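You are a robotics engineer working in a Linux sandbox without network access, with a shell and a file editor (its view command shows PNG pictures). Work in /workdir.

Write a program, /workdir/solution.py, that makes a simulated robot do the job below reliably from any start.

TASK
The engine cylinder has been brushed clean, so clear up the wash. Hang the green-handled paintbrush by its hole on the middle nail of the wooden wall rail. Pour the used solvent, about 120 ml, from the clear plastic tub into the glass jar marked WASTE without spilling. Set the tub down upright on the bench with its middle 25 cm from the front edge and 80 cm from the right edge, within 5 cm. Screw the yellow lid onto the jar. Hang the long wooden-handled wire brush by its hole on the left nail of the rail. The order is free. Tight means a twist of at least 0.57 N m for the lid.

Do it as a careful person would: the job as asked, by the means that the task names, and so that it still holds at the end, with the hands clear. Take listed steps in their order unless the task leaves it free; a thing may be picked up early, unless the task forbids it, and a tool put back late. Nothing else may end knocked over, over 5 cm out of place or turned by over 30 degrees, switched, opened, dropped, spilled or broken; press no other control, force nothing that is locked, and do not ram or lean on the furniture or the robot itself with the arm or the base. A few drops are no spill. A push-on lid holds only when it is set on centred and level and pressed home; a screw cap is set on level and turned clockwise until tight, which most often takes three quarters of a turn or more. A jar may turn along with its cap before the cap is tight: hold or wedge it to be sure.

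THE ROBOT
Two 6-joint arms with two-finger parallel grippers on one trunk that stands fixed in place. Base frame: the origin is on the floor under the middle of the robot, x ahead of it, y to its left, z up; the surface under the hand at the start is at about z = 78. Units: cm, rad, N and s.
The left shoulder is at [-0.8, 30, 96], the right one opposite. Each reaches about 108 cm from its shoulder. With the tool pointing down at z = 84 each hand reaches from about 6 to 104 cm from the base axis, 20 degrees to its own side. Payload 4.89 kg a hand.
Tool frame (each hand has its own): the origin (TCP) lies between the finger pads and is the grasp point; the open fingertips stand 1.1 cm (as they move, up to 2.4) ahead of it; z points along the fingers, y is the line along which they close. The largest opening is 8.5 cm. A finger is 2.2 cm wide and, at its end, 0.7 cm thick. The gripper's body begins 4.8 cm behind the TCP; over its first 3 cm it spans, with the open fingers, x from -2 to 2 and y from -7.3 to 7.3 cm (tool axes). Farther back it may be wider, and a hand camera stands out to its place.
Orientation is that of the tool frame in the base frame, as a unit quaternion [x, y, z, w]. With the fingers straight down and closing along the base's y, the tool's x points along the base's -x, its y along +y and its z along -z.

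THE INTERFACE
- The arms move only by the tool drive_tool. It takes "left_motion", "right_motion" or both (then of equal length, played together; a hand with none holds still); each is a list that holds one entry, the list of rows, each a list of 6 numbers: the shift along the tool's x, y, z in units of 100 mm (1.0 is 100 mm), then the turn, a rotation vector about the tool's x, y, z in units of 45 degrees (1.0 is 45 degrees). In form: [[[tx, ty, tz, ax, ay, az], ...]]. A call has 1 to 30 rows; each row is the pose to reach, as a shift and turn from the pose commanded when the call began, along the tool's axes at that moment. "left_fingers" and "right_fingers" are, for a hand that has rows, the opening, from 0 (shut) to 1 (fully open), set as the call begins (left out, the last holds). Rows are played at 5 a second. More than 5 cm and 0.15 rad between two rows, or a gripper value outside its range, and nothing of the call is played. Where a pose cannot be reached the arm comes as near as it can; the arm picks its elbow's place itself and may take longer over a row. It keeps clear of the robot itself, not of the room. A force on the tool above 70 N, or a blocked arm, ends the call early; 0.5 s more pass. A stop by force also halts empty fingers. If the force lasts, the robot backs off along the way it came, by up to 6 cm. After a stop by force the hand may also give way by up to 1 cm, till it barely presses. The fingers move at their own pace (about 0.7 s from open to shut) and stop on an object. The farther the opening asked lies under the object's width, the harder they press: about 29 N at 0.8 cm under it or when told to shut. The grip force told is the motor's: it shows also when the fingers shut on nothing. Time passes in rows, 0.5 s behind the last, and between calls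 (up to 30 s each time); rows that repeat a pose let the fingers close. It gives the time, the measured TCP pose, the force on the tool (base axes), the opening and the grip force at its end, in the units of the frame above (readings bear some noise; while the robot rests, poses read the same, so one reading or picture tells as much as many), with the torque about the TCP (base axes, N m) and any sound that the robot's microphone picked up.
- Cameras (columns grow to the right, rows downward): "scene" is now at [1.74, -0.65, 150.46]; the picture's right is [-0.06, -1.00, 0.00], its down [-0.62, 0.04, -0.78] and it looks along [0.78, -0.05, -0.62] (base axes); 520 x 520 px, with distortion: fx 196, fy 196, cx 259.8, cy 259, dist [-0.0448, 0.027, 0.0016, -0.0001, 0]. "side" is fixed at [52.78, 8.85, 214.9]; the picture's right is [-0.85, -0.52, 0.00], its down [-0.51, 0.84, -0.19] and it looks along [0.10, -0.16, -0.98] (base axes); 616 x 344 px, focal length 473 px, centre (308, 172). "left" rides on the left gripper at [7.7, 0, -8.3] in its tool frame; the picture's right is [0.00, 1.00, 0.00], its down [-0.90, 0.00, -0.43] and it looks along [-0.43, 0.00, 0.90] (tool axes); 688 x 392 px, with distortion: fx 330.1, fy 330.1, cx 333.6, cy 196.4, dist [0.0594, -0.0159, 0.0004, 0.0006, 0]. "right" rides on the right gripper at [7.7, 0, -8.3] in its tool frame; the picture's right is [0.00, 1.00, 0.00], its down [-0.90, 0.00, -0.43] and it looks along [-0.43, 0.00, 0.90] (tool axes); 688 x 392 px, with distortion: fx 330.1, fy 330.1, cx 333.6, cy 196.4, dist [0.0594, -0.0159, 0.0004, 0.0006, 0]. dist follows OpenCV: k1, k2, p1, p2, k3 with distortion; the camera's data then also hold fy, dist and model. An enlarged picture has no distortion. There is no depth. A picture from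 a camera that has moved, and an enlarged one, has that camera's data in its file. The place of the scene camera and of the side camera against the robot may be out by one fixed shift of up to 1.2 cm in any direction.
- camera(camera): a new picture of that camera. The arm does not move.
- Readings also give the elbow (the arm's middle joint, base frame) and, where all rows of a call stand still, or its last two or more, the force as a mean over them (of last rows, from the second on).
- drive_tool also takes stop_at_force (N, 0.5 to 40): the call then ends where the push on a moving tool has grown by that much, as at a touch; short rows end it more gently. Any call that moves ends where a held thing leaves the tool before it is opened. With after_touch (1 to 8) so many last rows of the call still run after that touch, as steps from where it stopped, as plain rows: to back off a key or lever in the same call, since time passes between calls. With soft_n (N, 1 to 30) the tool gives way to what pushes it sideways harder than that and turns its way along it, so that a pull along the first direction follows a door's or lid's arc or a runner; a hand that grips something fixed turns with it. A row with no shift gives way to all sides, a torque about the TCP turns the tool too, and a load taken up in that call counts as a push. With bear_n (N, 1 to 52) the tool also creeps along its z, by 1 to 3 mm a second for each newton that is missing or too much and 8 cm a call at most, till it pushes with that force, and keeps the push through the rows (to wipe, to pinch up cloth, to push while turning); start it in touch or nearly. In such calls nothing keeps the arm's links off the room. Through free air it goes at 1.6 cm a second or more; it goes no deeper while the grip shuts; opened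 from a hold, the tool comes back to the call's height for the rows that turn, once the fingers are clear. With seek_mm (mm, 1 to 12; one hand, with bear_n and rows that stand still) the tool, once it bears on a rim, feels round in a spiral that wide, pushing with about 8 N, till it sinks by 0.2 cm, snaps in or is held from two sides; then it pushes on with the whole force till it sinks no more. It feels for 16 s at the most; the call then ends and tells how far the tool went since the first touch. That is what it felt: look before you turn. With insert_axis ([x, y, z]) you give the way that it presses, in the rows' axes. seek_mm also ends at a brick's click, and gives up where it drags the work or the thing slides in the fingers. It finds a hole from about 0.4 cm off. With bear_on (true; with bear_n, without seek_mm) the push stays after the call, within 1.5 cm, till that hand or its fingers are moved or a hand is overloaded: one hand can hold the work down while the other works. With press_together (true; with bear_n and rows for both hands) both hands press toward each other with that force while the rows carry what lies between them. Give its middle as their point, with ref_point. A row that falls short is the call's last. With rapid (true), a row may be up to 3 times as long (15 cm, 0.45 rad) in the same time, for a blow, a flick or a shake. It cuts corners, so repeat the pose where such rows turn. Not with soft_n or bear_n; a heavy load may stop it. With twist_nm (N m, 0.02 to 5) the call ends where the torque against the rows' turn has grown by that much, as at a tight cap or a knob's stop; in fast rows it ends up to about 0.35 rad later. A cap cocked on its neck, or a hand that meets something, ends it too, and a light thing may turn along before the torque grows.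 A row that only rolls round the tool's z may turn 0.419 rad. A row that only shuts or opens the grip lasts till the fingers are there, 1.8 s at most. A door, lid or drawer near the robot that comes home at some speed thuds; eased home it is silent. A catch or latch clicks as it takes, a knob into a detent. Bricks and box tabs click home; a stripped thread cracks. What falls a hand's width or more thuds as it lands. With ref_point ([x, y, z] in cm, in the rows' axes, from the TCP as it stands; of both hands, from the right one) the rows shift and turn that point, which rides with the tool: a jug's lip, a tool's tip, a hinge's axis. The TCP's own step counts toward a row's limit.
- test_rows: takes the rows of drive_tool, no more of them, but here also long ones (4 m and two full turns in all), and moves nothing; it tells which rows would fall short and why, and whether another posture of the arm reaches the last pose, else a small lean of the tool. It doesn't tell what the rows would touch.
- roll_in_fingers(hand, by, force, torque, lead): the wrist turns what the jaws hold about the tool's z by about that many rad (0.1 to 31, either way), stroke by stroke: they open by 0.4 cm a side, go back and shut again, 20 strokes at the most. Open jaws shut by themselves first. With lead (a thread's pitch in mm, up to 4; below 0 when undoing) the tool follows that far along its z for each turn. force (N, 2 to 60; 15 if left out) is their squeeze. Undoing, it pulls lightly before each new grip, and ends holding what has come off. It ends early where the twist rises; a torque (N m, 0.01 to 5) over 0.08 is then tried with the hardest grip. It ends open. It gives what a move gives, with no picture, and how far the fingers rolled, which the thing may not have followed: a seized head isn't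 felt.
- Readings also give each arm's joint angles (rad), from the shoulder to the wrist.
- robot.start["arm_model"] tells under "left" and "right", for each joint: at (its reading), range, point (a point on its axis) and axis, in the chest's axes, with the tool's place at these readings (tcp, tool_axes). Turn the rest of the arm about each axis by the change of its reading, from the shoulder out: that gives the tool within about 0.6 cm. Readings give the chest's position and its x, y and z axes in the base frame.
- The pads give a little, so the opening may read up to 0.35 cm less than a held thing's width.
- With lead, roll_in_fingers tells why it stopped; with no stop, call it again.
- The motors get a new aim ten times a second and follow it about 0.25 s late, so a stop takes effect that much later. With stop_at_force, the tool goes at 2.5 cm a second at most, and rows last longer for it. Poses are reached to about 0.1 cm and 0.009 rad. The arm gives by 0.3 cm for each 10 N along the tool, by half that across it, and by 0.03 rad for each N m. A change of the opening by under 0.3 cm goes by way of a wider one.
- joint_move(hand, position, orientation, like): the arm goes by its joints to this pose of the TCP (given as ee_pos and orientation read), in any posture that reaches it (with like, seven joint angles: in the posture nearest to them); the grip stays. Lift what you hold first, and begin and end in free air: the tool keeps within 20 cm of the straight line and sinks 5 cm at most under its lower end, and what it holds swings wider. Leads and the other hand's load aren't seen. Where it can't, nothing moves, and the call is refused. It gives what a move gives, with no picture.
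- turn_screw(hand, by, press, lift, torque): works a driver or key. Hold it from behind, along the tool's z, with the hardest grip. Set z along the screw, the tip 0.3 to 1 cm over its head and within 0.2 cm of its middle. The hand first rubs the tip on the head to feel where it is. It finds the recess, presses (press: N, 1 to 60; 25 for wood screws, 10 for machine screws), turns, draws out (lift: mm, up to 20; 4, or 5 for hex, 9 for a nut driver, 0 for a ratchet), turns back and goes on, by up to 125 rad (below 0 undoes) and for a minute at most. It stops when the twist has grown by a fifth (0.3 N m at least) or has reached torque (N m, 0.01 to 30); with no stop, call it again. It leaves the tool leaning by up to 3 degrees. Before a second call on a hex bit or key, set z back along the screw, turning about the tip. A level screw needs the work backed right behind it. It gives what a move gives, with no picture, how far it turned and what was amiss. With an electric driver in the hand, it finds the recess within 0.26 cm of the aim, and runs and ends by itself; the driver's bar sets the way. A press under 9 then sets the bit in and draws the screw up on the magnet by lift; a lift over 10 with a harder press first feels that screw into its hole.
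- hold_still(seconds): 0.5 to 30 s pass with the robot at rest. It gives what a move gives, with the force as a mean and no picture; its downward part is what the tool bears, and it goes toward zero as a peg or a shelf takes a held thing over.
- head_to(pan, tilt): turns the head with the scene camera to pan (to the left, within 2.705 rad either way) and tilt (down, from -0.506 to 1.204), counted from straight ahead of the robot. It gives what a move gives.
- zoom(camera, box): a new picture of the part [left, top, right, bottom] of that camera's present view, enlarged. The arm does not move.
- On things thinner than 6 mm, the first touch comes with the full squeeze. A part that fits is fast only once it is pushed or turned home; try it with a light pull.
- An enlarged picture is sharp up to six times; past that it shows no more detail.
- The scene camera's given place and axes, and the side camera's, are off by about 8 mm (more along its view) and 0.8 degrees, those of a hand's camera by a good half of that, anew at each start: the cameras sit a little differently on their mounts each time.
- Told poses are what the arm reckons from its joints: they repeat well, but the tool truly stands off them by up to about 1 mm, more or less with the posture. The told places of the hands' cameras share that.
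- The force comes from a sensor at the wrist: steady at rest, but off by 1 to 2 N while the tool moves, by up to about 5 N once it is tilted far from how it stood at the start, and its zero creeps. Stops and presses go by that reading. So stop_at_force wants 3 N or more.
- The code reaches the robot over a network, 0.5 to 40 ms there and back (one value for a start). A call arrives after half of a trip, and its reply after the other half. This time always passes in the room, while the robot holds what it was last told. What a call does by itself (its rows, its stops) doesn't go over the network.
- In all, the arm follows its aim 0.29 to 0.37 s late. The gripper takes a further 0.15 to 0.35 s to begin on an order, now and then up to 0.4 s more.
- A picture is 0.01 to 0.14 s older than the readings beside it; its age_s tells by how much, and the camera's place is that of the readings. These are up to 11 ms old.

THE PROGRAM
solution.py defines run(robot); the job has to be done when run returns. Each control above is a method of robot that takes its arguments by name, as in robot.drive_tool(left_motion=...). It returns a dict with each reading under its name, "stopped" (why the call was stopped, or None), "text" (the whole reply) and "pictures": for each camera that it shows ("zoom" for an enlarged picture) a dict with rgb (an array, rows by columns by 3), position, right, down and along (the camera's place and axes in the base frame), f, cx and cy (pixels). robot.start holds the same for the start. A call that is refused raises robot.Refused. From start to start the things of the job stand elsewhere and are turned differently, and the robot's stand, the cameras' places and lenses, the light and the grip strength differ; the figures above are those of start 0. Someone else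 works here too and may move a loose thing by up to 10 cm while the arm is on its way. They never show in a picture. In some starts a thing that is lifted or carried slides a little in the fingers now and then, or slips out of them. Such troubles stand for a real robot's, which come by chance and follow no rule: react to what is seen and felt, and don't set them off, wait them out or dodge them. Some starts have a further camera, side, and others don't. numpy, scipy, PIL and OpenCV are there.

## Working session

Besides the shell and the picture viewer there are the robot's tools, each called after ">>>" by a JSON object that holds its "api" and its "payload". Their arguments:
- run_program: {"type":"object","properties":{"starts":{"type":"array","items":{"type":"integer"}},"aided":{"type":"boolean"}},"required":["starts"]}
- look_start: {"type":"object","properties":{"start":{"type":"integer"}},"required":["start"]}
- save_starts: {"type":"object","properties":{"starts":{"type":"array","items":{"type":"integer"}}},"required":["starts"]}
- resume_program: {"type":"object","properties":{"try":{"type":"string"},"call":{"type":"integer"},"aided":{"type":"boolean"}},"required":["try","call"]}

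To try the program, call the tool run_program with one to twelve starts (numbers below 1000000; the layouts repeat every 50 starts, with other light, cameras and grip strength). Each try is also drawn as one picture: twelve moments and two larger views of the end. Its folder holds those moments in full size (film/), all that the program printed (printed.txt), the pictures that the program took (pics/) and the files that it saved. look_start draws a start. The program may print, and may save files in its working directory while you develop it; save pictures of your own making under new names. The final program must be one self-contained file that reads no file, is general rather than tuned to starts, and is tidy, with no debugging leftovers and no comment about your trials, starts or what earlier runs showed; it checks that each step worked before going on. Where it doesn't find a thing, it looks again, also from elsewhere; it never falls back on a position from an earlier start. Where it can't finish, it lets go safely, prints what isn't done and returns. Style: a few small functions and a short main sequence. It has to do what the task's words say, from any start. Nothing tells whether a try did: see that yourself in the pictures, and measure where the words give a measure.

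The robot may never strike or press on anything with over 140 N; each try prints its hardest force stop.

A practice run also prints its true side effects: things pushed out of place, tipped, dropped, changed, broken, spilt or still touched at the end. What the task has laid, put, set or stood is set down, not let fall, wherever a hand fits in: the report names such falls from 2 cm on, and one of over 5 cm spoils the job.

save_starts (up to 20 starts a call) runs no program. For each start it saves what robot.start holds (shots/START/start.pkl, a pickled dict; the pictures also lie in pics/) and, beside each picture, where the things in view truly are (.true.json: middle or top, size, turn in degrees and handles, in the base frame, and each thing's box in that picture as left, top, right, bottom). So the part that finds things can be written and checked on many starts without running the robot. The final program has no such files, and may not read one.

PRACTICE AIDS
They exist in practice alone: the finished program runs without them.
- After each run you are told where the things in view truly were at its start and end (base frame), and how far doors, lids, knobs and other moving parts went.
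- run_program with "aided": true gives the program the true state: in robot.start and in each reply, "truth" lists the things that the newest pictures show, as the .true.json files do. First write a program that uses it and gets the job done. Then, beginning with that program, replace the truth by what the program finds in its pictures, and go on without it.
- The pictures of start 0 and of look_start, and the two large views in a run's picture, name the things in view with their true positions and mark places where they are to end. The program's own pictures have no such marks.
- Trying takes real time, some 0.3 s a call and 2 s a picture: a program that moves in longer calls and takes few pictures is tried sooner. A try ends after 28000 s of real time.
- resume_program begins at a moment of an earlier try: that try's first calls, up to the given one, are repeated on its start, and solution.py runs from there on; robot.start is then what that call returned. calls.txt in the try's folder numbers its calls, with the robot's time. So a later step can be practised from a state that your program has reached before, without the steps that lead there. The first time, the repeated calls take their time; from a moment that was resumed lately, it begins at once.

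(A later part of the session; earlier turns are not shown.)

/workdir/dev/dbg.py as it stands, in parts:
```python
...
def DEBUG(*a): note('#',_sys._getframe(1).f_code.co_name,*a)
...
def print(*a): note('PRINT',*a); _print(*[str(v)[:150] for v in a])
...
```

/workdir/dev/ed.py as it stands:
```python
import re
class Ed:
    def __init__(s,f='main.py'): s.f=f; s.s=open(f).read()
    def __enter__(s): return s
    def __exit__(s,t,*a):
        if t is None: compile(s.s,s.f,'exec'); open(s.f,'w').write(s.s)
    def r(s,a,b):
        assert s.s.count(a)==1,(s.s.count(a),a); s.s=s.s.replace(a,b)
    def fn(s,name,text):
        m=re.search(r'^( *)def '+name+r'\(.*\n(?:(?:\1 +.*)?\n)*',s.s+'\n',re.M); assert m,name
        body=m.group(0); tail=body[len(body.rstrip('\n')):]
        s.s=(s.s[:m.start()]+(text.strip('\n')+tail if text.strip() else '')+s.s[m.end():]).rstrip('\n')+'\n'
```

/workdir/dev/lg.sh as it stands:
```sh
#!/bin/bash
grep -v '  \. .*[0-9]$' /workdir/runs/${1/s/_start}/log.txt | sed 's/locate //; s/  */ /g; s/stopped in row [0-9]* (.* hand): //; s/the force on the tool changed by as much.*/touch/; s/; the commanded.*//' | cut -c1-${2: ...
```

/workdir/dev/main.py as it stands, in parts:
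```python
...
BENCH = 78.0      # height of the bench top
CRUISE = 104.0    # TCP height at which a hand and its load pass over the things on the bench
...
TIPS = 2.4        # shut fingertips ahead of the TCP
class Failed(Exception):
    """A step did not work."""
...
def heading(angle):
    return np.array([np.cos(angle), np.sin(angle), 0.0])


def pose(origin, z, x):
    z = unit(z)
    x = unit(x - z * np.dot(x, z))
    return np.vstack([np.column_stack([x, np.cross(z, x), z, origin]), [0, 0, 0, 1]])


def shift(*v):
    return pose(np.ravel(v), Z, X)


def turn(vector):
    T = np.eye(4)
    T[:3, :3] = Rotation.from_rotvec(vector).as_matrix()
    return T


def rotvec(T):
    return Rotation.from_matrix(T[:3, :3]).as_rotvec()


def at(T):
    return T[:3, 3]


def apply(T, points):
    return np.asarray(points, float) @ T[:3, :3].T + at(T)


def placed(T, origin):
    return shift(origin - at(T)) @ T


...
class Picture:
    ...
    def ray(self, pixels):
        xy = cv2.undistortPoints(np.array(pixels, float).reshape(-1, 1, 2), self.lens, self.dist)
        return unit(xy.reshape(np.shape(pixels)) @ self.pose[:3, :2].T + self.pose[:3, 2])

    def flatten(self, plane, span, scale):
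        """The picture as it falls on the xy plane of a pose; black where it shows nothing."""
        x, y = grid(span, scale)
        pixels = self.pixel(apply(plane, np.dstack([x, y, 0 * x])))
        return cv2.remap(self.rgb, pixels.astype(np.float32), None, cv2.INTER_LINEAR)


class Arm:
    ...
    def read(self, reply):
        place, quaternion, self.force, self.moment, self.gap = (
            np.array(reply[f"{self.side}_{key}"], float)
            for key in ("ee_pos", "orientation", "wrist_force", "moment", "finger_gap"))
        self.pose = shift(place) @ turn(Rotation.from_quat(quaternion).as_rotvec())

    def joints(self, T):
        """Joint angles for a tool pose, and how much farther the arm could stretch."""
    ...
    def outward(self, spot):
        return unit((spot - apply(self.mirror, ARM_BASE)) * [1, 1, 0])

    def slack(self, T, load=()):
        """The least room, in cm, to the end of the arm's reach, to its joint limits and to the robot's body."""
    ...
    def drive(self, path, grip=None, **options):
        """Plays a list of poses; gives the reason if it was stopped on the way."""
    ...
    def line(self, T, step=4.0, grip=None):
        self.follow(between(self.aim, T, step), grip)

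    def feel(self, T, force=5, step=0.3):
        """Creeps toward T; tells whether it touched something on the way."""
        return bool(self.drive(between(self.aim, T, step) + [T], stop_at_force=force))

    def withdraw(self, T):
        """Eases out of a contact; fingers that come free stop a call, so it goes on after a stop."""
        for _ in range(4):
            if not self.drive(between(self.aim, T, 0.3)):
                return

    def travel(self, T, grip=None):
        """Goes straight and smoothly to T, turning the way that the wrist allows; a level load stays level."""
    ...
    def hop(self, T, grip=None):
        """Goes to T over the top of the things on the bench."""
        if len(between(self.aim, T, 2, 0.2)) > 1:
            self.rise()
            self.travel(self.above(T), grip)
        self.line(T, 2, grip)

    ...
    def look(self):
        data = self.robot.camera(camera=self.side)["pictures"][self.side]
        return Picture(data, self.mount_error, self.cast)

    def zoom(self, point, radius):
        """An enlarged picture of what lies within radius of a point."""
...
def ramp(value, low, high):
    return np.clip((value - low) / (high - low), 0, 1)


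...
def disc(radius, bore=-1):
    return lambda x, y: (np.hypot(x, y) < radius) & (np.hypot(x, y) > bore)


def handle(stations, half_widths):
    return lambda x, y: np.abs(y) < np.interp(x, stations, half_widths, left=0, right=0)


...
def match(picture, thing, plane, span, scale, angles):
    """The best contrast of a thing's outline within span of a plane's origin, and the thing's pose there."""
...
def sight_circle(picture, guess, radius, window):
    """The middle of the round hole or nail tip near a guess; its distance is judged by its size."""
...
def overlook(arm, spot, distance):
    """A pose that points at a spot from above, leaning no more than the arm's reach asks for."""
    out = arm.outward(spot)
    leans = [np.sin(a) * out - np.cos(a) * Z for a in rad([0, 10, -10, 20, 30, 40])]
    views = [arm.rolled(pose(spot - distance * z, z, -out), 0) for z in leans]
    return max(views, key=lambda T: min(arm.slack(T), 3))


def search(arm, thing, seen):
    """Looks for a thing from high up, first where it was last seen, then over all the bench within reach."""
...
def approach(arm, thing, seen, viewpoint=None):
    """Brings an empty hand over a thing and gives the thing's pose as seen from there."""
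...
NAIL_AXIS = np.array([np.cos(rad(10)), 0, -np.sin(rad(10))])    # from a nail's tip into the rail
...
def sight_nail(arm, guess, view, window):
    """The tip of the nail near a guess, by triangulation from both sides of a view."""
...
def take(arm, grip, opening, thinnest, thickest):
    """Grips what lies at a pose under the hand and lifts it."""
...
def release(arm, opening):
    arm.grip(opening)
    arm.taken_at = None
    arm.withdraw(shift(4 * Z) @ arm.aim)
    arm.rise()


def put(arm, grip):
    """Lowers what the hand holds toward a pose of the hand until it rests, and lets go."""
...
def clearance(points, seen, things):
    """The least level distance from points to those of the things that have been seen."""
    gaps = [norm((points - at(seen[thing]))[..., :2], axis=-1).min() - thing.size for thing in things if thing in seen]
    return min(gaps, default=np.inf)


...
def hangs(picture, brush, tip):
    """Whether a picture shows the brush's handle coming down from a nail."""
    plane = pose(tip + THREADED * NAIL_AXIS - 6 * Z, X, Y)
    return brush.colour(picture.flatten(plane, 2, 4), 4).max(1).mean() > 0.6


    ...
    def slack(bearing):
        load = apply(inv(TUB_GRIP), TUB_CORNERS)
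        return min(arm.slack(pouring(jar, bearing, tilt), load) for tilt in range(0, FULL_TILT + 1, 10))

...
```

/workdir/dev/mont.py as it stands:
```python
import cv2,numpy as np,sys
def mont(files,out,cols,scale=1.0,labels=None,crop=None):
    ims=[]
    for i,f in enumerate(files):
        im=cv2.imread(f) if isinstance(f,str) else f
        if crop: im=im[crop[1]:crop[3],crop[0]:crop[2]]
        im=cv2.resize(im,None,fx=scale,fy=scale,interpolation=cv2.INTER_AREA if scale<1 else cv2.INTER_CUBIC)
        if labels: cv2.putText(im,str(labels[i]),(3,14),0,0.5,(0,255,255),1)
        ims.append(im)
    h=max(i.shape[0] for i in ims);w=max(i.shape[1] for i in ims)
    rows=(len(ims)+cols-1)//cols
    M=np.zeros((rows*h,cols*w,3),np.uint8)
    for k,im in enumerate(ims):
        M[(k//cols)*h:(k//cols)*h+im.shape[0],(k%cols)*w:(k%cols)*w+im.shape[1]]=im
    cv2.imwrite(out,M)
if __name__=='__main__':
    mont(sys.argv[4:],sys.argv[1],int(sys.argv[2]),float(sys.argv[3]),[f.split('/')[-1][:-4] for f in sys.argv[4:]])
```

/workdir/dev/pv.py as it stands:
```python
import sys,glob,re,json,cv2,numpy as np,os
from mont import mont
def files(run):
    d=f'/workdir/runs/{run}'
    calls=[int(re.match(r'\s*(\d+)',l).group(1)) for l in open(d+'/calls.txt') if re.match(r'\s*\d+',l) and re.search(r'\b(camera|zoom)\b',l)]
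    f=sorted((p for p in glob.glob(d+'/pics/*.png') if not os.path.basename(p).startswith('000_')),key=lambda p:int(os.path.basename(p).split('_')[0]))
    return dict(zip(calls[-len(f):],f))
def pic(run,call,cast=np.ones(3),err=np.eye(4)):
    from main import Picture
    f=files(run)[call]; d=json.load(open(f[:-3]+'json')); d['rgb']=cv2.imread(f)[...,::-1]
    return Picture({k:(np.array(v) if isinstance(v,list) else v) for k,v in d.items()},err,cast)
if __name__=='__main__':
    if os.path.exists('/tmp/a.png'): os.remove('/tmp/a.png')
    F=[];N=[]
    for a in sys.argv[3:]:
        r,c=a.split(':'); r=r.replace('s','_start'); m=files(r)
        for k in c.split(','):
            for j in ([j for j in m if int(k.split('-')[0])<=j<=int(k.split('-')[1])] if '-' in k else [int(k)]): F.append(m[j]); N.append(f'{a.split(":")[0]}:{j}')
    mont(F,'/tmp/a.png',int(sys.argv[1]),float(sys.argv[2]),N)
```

View /tmp/a.png

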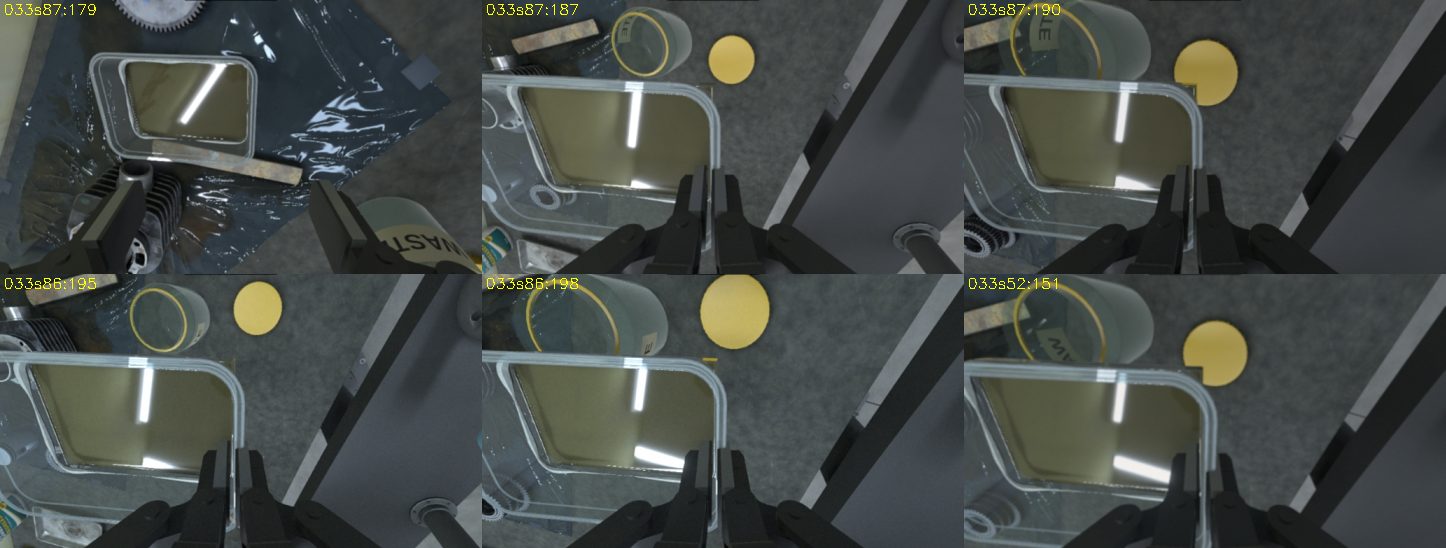

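```bash
cd /workdir/runs; grep -h '# tighten' 033_start*/log.txt | cut -c1-130 | sed 's/  */ /g'; echo; grep -E '^\[(7[0-9]|8[01])\]' 033_start65/log.txt | grep -v '~' | sed 's/  */ /g; s/,//g' | cut -c1-100; echo; cd ../dev; ./lg.sh 033s72 140 | tail -22; sed -n 210,211p ../runs/033_start99/calls.txt
```

```text
[252] # tighten 4.92 [0.32 0.43 0.46 0.59 0.61 0.64 0.67 0.64 0.74 0.73 0.74 0.71 0.73 0.79]
[247] # tighten 4.68 [0.06 0.07 0.09 0.08 0.08 0.06 0.37 0.43 0.54 0.54 0.69 0.72 0.72 0.78]
[256] # tighten 4.88 [0.1 0.22 0.41 0.47 0.52 0.55 0.58 0.63 0.69 0.63 0.67 0.65 0.72 0.67]
[432] # tighten 4.76 [0.06 0.08 0.07 0.08 0.28 0.42 0.52 0.59 0.66 0.57 0.65 0.65 0.63 0.59]
[469] # tighten 0.12 [0.2 0.09 0.76 0.87]
[246] # tighten 4.76 [0.08 0.09 0.07 0.09 0.41 0.52 0.45 0.58 0.72 0.71 0.74 0.73 0.73 0.72]
[250] # tighten 4.80 [0. 0.08 0.06 0.25 0.3 0.26 0.35 0.34 0.39 0.38 0.4 0.37 0.4 0.39]
[283] # tighten 0.48 [0. 0.24 0.46 0.51 0.51 0.5 0.51 0.51 0.5 ]
[320] # tighten 0.20 [0.2 0.14 0.63 0.68 0.76 0.84]
[244] # tighten 4.88 [0.1 0.36 0.45 0.51 0.54 0.59 0.64 0.49 0.74 0.71 0.69 0.72 0.76 0.79]
[290] # tighten 4.80 [0.08 0.07 0.09 0.34 0.37 0.46 0.54 0.58 0.64 0.45 0.67 0.48 0.55 0.49]
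[324] # tighten 0.12 [0.2 0.14 0.77 0.87]
[264] # tighten 4.96 [0.44 0.53 0.57 0.65 0.65 0.65 0.68 0.65 0.71 0.73 0.72 0.73 0.72 0.73]
[264] # tighten 5.00 [0.47 0.6 0.57 0.51 0.14 0.65 0.61 0.64 0.73 0.69 0.69 0.72 0.72 0.75]
[368] # tighten 4.68 [0.06 0.35 0.45 0.47 0.57 0.61 0.64 0.7 0.76 0.58 0.48 0.36 0.73 0.81]

[70] . r 11 t 177.30 [90.12 -7.8 133.98] F [-0.3 0.2 2.8] Mz -0.18 gap 1.47 41.20
[71] # sight_circle 0.98 1.02
[72] . r 9 t 180.20 [94.92 -5.82 125.3] F [0.3 0.1 1.6] Mz -0.13 gap 1.47 40.90
[73] # sight_circle 0.98 1.05
[74] . r 7 t 182.60 [96.22 -9.9 129.46] F [0.5 0.3 2.3] Mz -0.15 gap 1.47 41.20
[75] # sight_circle 0.80 1.00
[76] . r 7 t 184.90 [98.42 -7.44 126.78] F [0.3 -0.2 2.4] Mz -0.09 gap 1.47 40.70
[77] # sight_circle 0.98 1.00
[78] . r 4 t 186.80 [98.42 -7.35 126.8] F [0.0 -0.5 2.5] Mz -0.06 gap 1.47 40.70
[79] . r 11 t 189.60 [100.26 -7.07 126.51] F [0.3 0.4 2.4] Mz -0.19 gap 1.47 40.00
[80] . r 14 t 192.00 [101.86 -7.23 126.09] F [1.4 -2.2 0.6] Mz -0.18 gap 1.41 41.50 !! stopped in ro
[81] # sight_circle 0.82 1.25
[81] # thread [-0.58 -0.27 0.08] [6.45 0.13 2.63]

[185] ~ lid [67.4, -4.2, 93.9] -75.00 1 ('inhand', array([2.85, 0.14, 9.5 ]))
[186] ~ lid [67.4, -4.2, 91.7] -75.00 0 ('inhand', array([-2.22, 0.02, 2.92]))
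[186] . r 28 t 479.50 [65.33, -5.03, 92.38] F [0.7, -0.4, 0.8] Mz 0.01 gap 8.07 33.00 !! touch
[192] lid on the jar 13 c 0.69 NONE [67.35 -4.36 92.4 ] err [-0.05 -0.16]
[195] lid on the jar 45 c 0.77 ok [67.28 -4.36 92.4 ] err [-0.12 -0.16]
[198] lid on the jar 13 c 0.76 ok [67.35 -4.3 92.4 ] err [-0.05 -0.1 ]
[202] . r 18 t 514.50 [67.34, -4.35, 94.37] F [-0.1, -0.5, 1.7] Mz 0.02 gap 5.53 0.10 !! touch
[250] # tighten 4.80 [0. 0.08 0.06 0.25 0.3 0.26 0.35 0.34 0.39 0.38 0.4 0.37 0.4 0.39]
[251] . r 7 t 571.00 [67.16, -4.47, 94.64] F [0.8, -0.2, 0.0] Mz 0.03 gap 5.47 0.00 !! the held thing left the tool
[251] PRINT Trouble with the lid: the right arm did not get through (the held thing left the tool
[258] lid on the jar 13 c 0.83 ok [67.28 -4.36 92.4 ] err [-0.12 -0.06]
[260] lid on the jar 13 c 0.85 ok [67.28 -4.36 92.4 ] err [-0.12 -0.06]
[264] . r 18 t 606.80 [67.23, -4.35, 94.11] F [0.2, -0.5, 1.5] Mz 0.01 gap 5.55 0.10 !! touch
[282] . r 17 t 629.10 [67.2, -4.39, 94.15] F [0.8, 0.0, 0.1] Mz 0.00 gap 5.53 0.10 !! the held thing left the tool
[283] # tighten 0.48 [0. 0.24 0.46 0.51 0.51 0.5 0.51 0.51 0.5 ]
[288] lid on the jar 13 c 0.86 ok [67.35 -4.61 92.4 ] err [-0.15 -0.11]
[296] . r 18 t 668.20 [67.35, -4.59, 94.1] F [0.4, 0.0, 1.2] Mz 0.01 gap 5.53 0.50 !! touch
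[304] . l 18 t 682.10 [64.39, -2.22, 86.76] F [-0.2, 1.0, -2.7] Mz -0.07 gap 8.53 0.10 !! touch
[319] . r 16 t 706.90 [67.23, -4.62, 94.28] F [0.8, -0.1, -0.3] Mz 0.01 gap 5.53 0.10 !! the held thing left the tool
[320] # tighten 0.20 [0.2 0.14 0.63 0.68 0.76 0.84]
[325] PRINT The wash is cleared up.
[325] cpu 24.89
210 583.2 s drive_tool
211 587.1 s drive_tool
```

```bash
cd /workdir/dev; cat > sc.py <<'E'
import builtins,re,glob,sys
builtins.DEBUG=lambda *a:None
from main import *
from pv import pic,files
def votes(picture,radius,dist,window,sat,pw):
    eye=at(picture.pose); h,w=picture.rgb.shape[:2]; guess=eye+picture.ray([[w/2,h/2]])[0]*dist; scale=80
    plane = pose(guess, guess - eye, picture.pose[:3, 0])
    image = cv2.GaussianBlur(np.log(picture.flatten(plane, window + radius, scale) + 20), (0, 0), 1.5)
    sx, sy = cv2.Sobel(image, -1, 1, 0), cv2.Sobel(image, -1, 0, 1)
    spokes = np.float32([heading(a)[:2] for a in rad(np.arange(0, 360, 15))])
    edges = [np.clip((norm(sx * c + sy * s, axis=-1) - pw*norm(sy * c - sx * s, axis=-1))/sat, 0, 1) ** 0.5 for c, s in spokes]
    fits=[]
    for size in np.geomspace(0.72, 1.38, 27):
        v = sum(cv2.warpAffine(e, np.column_stack([np.eye(2), -size * radius * scale * s]), e.shape) for e, s in zip(edges, spokes))
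        _, best, _, spot = cv2.minMaxLoc(cv2.GaussianBlur(v, (0, 0), 1)); fits.append((best/24,size))
    f=np.array(fits); near=abs(f[:,1]-1.02)<0.1
    return f'{f[near,0].max():.2f}/{f[~near,0].max():.2f}'
for d in sorted(glob.glob('../runs/033*')):
    c=int(re.search(r'\[(\d+)\] # thread',open(d+'/log.txt').read())[1]); P=pic(d.split('/')[-1],c)
    print(d[-2:],*[votes(P,0.27,11,1.2,s,p) for s,p in ((1,1),(1,2),(0.5,2),(0.5,3),(2,2))])
E
python sc.py; python pv.py 2 1.2 033s65:81 033s72:78-82
```

```text
52 0.99/0.89 0.97/0.81 0.99/0.89 0.97/0.80 0.84/0.65
62 0.99/0.93 0.97/0.88 0.99/0.96 0.98/0.92 0.84/0.71
63 0.99/0.93 0.97/0.89 0.99/0.96 0.97/0.93 0.82/0.70
65 0.81/0.82 0.77/0.69 0.78/0.77 0.76/0.65 0.65/0.53
70 0.99/0.91 0.97/0.86 0.99/0.95 0.96/0.89 0.84/0.69
72 0.99/0.88 0.98/0.84 0.99/0.93 0.98/0.90 0.83/0.64
78 0.99/0.97 0.97/0.95 0.99/0.99 0.98/0.97 0.83/0.77
86 0.99/0.88 0.96/0.76 0.98/0.84 0.94/0.69 0.81/0.59
87 0.99/0.93 0.98/0.90 0.99/0.97 0.98/0.95 0.82/0.70
91 0.98/0.84 0.94/0.75 0.97/0.86 0.92/0.75 0.78/0.58
94 0.78/0.77 0.73/0.71 0.76/0.76 0.70/0.70 0.58/0.57
99 0.99/0.93 0.97/0.85 1.00/0.93 0.98/0.84 0.83/0.67
```

View /tmp/a.png

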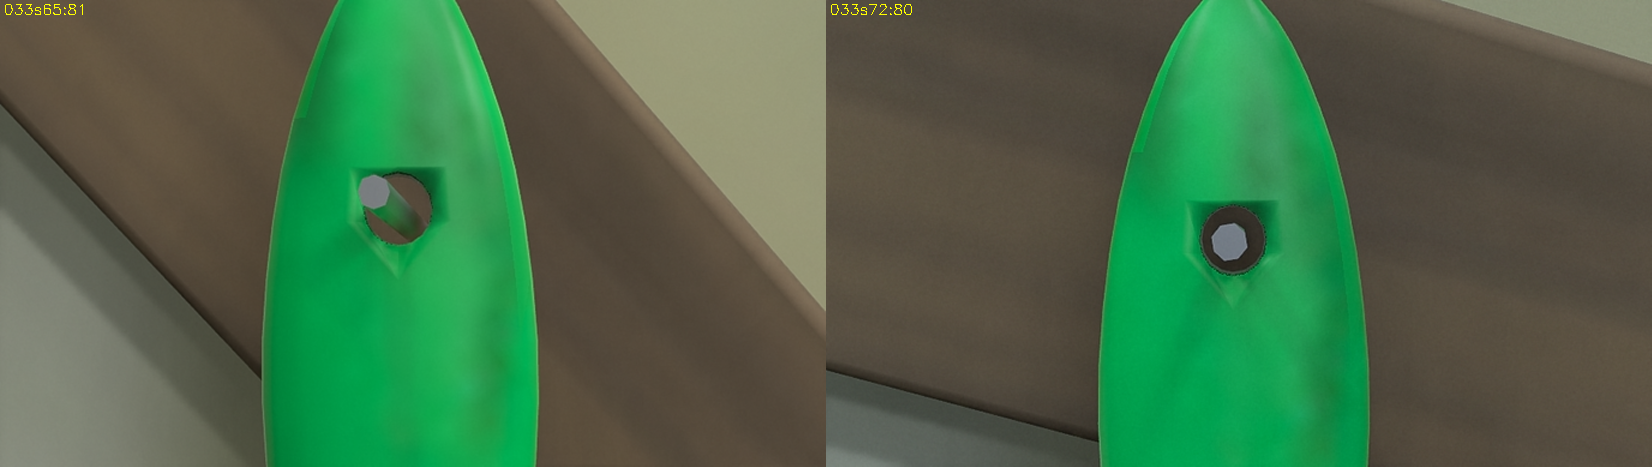

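```bash
cd /workdir/dev; grep 'locate wire' ../runs/033_start{65,99,86}/log.txt | sed 's/.*start//; s/.log.txt//; s/locate wire brush//; s/  */ /g' | cut -c1-75 | awk 'NR>2' | head -24; python pv.py 3 0.7 033s65:167 033s99:191 033s86:154,250,273 033s87:135
```

```text
65:[161] 13 c 0.71 ok [52.25 19.84 78.7 ] err [ 0.05 1.24 -1. ]
65:[165] 13 c 0.62 ok [51.01 18.93 78.7 ] err [-1.19 0.33 -1. ]
65:[167] 13 c 0.62 ok [51.1 18.92 78.7 ] err [-1.1 0.32 -1. ]
65:[208] 13 c 0.62 ok [51.14 18.88 78.7 ] err [-1.16 0.38 0. ]
65:[248] 13 c 0.62 ok [51.1 18.76 78.7 ] err [-1.1 0.36 -1. ]
99:[47] 45 c 0.73 ok [50.89 26.74 81.4 ] err [-0.11 -0.16 -0.5 ]
99:[119] 13 c 0.88 ok [51.28 26.94 81.4 ] err [ 0.28 0.04 -0.5 ]
99:[164] 13 c 0.88 ok [50.89 26.74 81.4 ] err [ 0.29 0.04 -0.5 ]
99:[183] 13 c 0.07 NONE [61.27 19.38 78.7 ] err [-13.83 -17.02 -5. ]
99:[188] 45 c 0.69 ok [77.14 36.49 78.7 ] err [ 2.04 0.09 179. ]
99:[191] 13 c 0.64 ok [77.09 37.04 78.7 ] err [ 1.99 0.64 178. ]
99:[205] 13 c 0.62 ok [77. 37.03 78.7 ] err [ 1.9 0.63 -2. ]
86:[47] 45 c 0.62 ok [36.61 20.75 81.4 ] err [ 0.21 -0.05 -0.5 ]
86:[102] 13 c 0.88 ok [36.22 20.89 81.4 ] err [-0.18 0.09 -0.5 ]
86:[120] 13 c 0.85 ok [39.83 24.59 81.4 ] err [-0.27 0.09 0.5 ]
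86:[124] 13 c 0.87 ok [39.92 24.67 81.4 ] err [-0.18 0.17 0.5 ]
86:[141] 13 c 0.59 ok [26.59 23.36 78.7 ] err [ 0.99 0.06 -1. ]
86:[145] 13 c 0.62 ok [25.56 24.55 78.7 ] err [ -0.04 1.25 179. ]
86:[150] 13 c 0.64 ok [23.18 25.88 78.7 ] err [ -2.42 2.58 179. ]
86:[154] 13 c 0.64 ok [23.46 25.68 78.7 ] err [ -2.14 2.38 179. ]
86:[171] 13 c 0.63 ok [23.93 26.02 78.7 ] err [-1.97 2.32 -2. ]
```

View /tmp/a.png

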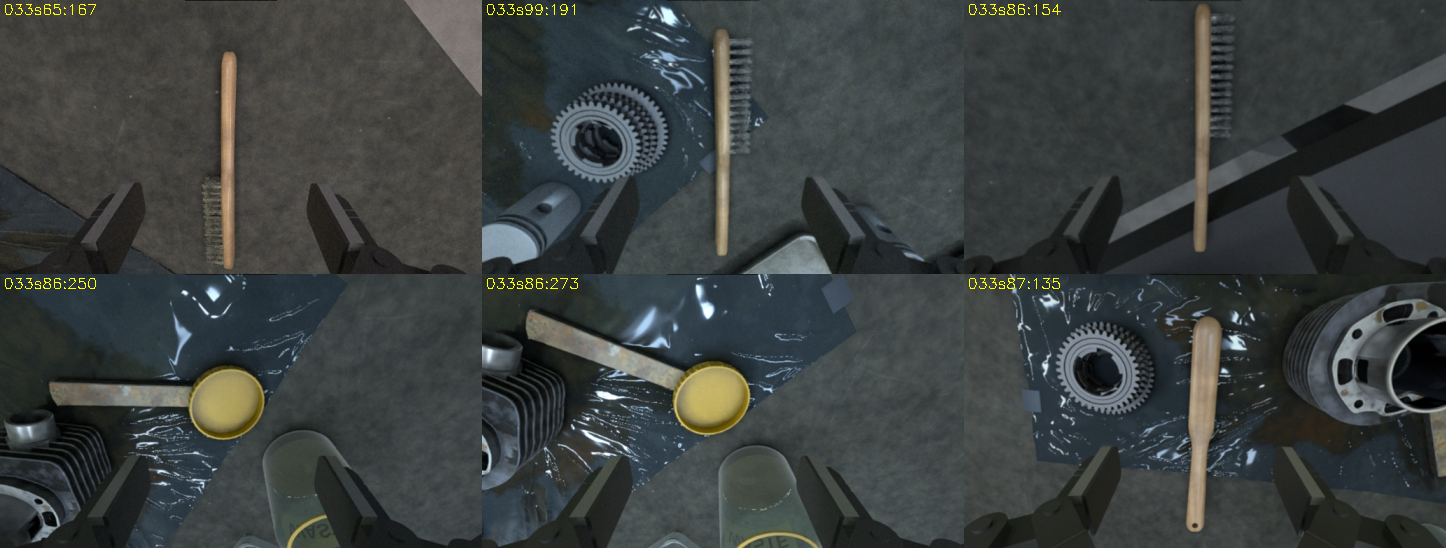

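```bash
cd /workdir/dev; python - <<'E'
from ed import Ed
with Ed() as e:
    # reach
    e.fn('above','''
    def drawn_in(self, T):
        """T shifted toward the arm's base as far as its reach asks for."""
        for _ in range(3):
            T = shift(min(self.joints(T)[1] - 0.5, 0) * self.outward(at(T))) @ T
        return T

    def above(self, T):
        return self.drawn_in(shift(Z * max(0, CRUISE - T[2, 3])) @ T)
''')
    e.r("placed(facing, at(start) + way * k), 4.9","self.drawn_in(placed(facing, at(start) + way * k)), 4.9")
    # things
    i,j=e.s.index("# A thing is known by"),e.s.index("# ---------------------------------------------------------------- seeing")
    e.s=e.s[:i]+'''# A thing is known by the colour of a level outline; outlines has one for each way it may lie, by height over the bench.
# It reaches size from its middle and repeats itself after symmetry degrees. A brush's x points toward its hole.
Thing = namedtuple("Thing", "name colour outlines size symmetry contrast")
LID_RADIUS, JAR_RING, JAR_MOUTH, LID_SEAT, TUB_HEIGHT, ON_SIDE = 4.26, 12.4, 13.8, 14.4, 5.5, 1.5
GREEN_HANDLE = handle([-6, -5, -4, -2.8, 0, 2.2, 4, 5, 6], [1.75, 1.3, 0.75, 0.65, 0.95, 1.2, 1.0, 0.65, 0])
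WOODEN_STOCK = handle([-13.3, -13, -12, -1, 0.5, 2, 10, 12.2, 13, 13.3],
                      [0, 0.9, 1.5, 1.5, 1.05, 0.95, 1.17, 1.17, 0.75, 0])
WOODEN_EDGE = handle([-13.3, 13.3], [0.8, 0.8])
LID = Thing("lid", yellow, ((1.4, disc(LID_RADIUS)),), 4.3, 1, 0.5)
LID_ON_JAR = Thing("lid on the jar", yellow, ((LID_SEAT, disc(LID_RADIUS)),), 4.3, 1, 0.6)
JAR = Thing("jar", yellow_streak, ((JAR_RING, disc(4.18, 3.82)),), 5.0, 1, 0.28)
TUB = Thing("tub", pale_streak, ((TUB_HEIGHT, tub_rim),), 8.8, 180, 0.36)
PAINTBRUSH = Thing("paintbrush", green, ((TUB_HEIGHT + 0.6, GREEN_HANDLE), (0.6, GREEN_HANDLE)), 6.3, 360, 0.5)
WIRE_BRUSH = Thing("wire brush", wood, ((3.4, WOODEN_STOCK), (0.7, WOODEN_STOCK), (ON_SIDE, WOODEN_EDGE)),
                   13.3, 360, 0.58)


'''+e.s[j:]
    e.r("def match(picture, thing, plane, span, scale, angles):","def match(picture, thing, outline, plane, span, scale, angles):")
    e.r("inside = thing.outline(","inside = outline(")
    e.fn('locate','''
def locate(picture, thing, near, span):
    """The pose of a thing that the picture shows within span of a place, or None."""
    angles, fine = np.arange(0, thing.symmetry, 3), np.arange(-3, 3.1, 0.5) if thing.symmetry > 1 else [0]
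    fits = []
    for height, outline in thing.outlines:
        _, place = match(picture, thing, outline, shift(*near[:2], BENCH + height), span, 4, angles)
        fits.append(match(picture, thing, outline, place, 1, 16, fine))
    contrast, place = max(fits, key=lambda fit: fit[0])
    DEBUG(contrast, place, [round(f[0], 2) for f in fits])
    return place if contrast > thing.contrast else None
''')
    e.r("BENCH + LID_ON_JAR.heights[0]","BENCH + LID_SEAT")
    e.r('''    edges = [np.clip(norm(slope_x * c + slope_y * s, axis=-1) - norm(slope_y * c - slope_x * s, axis=-1), 0, 1) ** 0.5
''','''    edges = [ramp(norm(slope_x * c + slope_y * s, axis=-1) - 2 * norm(slope_y * c - slope_x * s, axis=-1), 0, 2) ** 0.5
''')
    e.r("fits.append((best / len(spokes), spot, size))","fits.append((best * (1 - 0.2 * abs(size - 1)), spot, size))")
    e.r("    best, spot, size = max(fits)\n    DEBUG(best, size)","    _, spot, size = max(fits)\n    DEBUG(max(fits)[0] / 24, size)")
    e.r("overlook(arm, at(seen[thing]), 20), grip)","overlook(arm, at(seen[thing]), 2 * thing.size + 11), grip)")
    e.r('''    views = [arm.rolled(pose(spot - distance * z, z, -out), 0) for z in leans]''','''    views = [arm.rolled(pose(spot - distance * z, z, -out), 0) @ shift(3 * X) for z in leans]''')
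    # take / release
    e.r("def take(arm, grip, opening, thinnest, thickest):","def take(arm, grip, opening, thinnest, thickest, gently=False):")
    e.r('''        raise Failed("the grip missed")
''','''        raise Failed("the grip missed")
    if gently:
        arm.grip(arm.gap - 0.05)
''')
    e.r("    arm.withdraw(shift(4 * Z) @ arm.aim)\n","    arm.withdraw(arm.aim @ shift(-5 * Z))\n")
    # brushes
    i,j=e.s.index("# hole: its x on the brush"),e.s.index("def hangs(")
    e.s=e.s[:i]+'''# hole, waist: the x of these on the brush; bore: the hole's radius; sink: how far the fingertips go under the outline;
# nail: the y of its nail from the rail's middle
Hanger = namedtuple("Hanger", "hole waist bore sink opening nail")
HANGERS = {PAINTBRUSH: Hanger(4.05, -2.45, 0.27, 0.35, 3.0, 0), WIRE_BRUSH: Hanger(12.25, 2, 0.44, 2.9, 4.5, 11)}
SHANK = 6.5       # from the fingers to the hole
THREADED = 2.6    # how far a hole is pushed past the nail's tip


def brush_grip(arm, brush, place, x, lean=0):
    """The hand's pose at an x along a brush, leaning by so many degrees."""
    sink = min(HANGERS[brush].sink, place[2, 3] - BENCH - 0.3)
    grip = place @ shift(x * X) @ pose(0 * Z, np.tan(rad(lean)) * X - Z, X) @ shift((sink - TIPS) * Z)
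    return arm.rolled(grip, np.clip(arm.joints(grip)[0][5], -3, 3))


def hanging_grip(arm, brush, place):
    """The grip that lets the hand's camera look straight through the hole."""
    return brush_grip(arm, brush, place, HANGERS[brush].hole - SHANK, 7)


def on_side(place):
    return np.isclose(place[2, 3], BENCH + ON_SIDE)


def find_tufts(picture, place):
    """For the wire brush on its side: its pose with the right end forward, and the sign of the y that its tufts are at."""
    def ripple(choice):
        strip = picture.flatten(choice[0] @ shift(-7, 2 * choice[1], 0), 4, 10)[34:47].mean(axis=(0, 2))
        return np.abs(np.fft.rfft(strip * np.hanning(len(strip))))[9:14].max()

    return max(((place @ turn(Z * angle), side) for angle in (0, np.pi) for side in (1, -1)), key=ripple)


def lay_out(arm, brush, seen):
    """Lays a brush flat on a free part of the bench, where either arm reaches it."""
    place, tufts = find_tufts(arm.look(), seen[brush]) if on_side(seen[brush]) else (seen[brush], 0)
    waist = place @ shift(HANGERS[brush].waist * X)
    grip = max((brush_grip(arm, brush, waist @ turn(Z * angle), 0) for angle in (0, np.pi)), key=arm.slack)
    height = 0.6 if brush is PAINTBRUSH else place[2, 3] - BENCH
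    goals = [pose(seen["tub's place"] + [x, y, height], Z, -X) for x in (5, 0) for y in (0, 8, -8, 15, -15)]
    others = {LID, JAR, TUB, PAINTBRUSH, WIRE_BRUSH} - {brush}
    goal = max(goals, key=lambda T: min(clearance(apply(T, [-10 * X, 0 * X, 10 * X]), seen, others), 9))
    take(arm, grip, HANGERS[brush].opening, 0.8, 2.8)
    if tufts:
        rolled = goal @ turn(Z * np.pi * (tufts < 0)) @ turn(X * tufts * rad(55))
        arm.hop(shift(1.3 * Z) @ rolled @ inv(place) @ grip)
        release(arm, arm.gap + 1.5)
    else:
        put(arm, max((goal @ turn(Z * yaw) @ inv(place) @ grip for yaw in (0, 0.5, -0.5)), key=arm.slack))
    seen[brush] = goal


def take_brush(arm, brush, seen):
    """Picks a brush up; gives the pose of its hole in the tool frame, with z through the hole."""
    place = approach(arm, brush, seen, lambda place: shift(14 * Z) @ hanging_grip(arm, brush, place))
    if on_side(place):
        raise Failed("it lies on its side")
    grip = hanging_grip(arm, brush, place)
    take(arm, grip, HANGERS[brush].opening, 0.8, 2.8)
    return inv(grip) @ place @ pose([HANGERS[brush].hole, 0, 0.3], -Z, X)


def sight_hole(arm, brush, hole):
    """The pose of the held brush's hole as it is now: the brush may have slid or swung in the fingers."""
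    guess = at(arm.pose @ hole)
    found = apply(inv(arm.pose), sight_circle(arm.zoom(guess, 2.5), guess, HANGERS[brush].bore, 2))
    shank = found - apply(hole, -SHANK * X)
    return pose(found, np.cross(shank, Y), shank)


def nail_frame(arm, tip, hole):
    """The most upright pose of a hole on a nail's tip that the arm can push home, and the slack that this leaves."""
    frames = [shift(tip) @ turn(Z * arm.sign * yaw) @ pose(0 * tip, NAIL_AXIS, Z) @ turn(-Z * arm.sign * roll)
              for roll, yaw in rad([(15, 0), (22, 0), (30, 0), (35, 3), (40, 6), (45, 8)])]
    slacks = [min(arm.slack(frame @ shift(THREADED * Z) @ inv(hole)), 1.2) for frame in frames]
    return frames[np.argmax(slacks)], max(slacks)


def thread(arm, brush, hole, tip):
    """Slips the hole of the held brush over a nail; tells whether it went on."""
    def before(distance):
        return nail @ shift(-distance * Z) @ inv(hole)

    nail, _ = nail_frame(arm, tip, hole)
    arm.travel(before(24))
    arm.travel(shift(6 * Z) @ before(10))
    hole = sight_hole(arm, brush, hole)
    nail, _ = nail_frame(arm, tip, hole)
    nail = placed(nail, sight_nail(arm, tip, before(5), 1.2))
    arm.line(before(2), 1)
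    hole = sight_hole(arm, brush, hole)
    for _ in range(4):
        miss = at(inv(nail) @ arm.pose @ hole) * [1, 1, 0]
        if norm(miss) < 0.05:
            break
        arm.drive([shift(-nail[:3, :3] @ miss) @ arm.aim] * 4)
    arm.feel(shift(-nail[:3, 2] * at(inv(nail) @ arm.pose @ hole)[2]) @ arm.aim, 4, 0.2)
    arm.feel(shift(NAIL_AXIS * THREADED) @ arm.aim, 4, 0.2)
    offset = at(arm.pose @ sight_hole(arm, brush, hole)) - at(nail)
    DEBUG(offset, at(hole), np.degrees(rotvec(hole)))
    if offset @ NAIL_AXIS > THREADED - 1.3 and norm(np.cross(offset, NAIL_AXIS)) < HANGERS[brush].bore + 0.1:
        return True
    arm.withdraw(before(3))
    return False


'''+e.s[j:]
E
python - <<'E'
import builtins; builtins.DEBUG=lambda *a:None
import sys; sys.path.insert(0,'/workdir/dev')
from main import *
class A(Arm):
    def __init__(s,side): s.side=side; s.sign=1 if side=='right' else -1; s.mirror=np.diag([1.,s.sign,1,1])
R,L=A('right'),A('left')
for dx,dy in ((5,-5),(5,0),(5,5),(5,15),(0,-5)):
    tip=np.array([97.3+dx,9+dy,130.8]); o=[]
    for sink in (0.4,1.4,2.2,2.9):
        hole=pose([6.5,0,2.4-sink+0.5],[-0.122,0,1],X); o.append([round(nail_frame(a,tip,hole)[1],1) for a in (L,R)])
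    print(dx,dy,np.array(o).tolist())
E
```

```text
5 -5 [[1.2, -1.1], [1.1, -2.1], [0.3, -2.8], [-0.3, -3.5]]
5 0 [[1.2, -3.4], [1.2, -4.3], [1.2, -5.0], [1.2, -5.7]]
5 5 [[1.2, -5.9], [1.2, -6.8], [1.2, -7.5], [1.2, -8.1]]
5 15 [[1.2, -11.4], [1.2, -12.3], [1.2, -13.0], [1.2, -13.6]]
0 -5 [[1.2, 1.2], [1.2, 1.2], [1.2, 1.2], [1.2, 0.9]]
```

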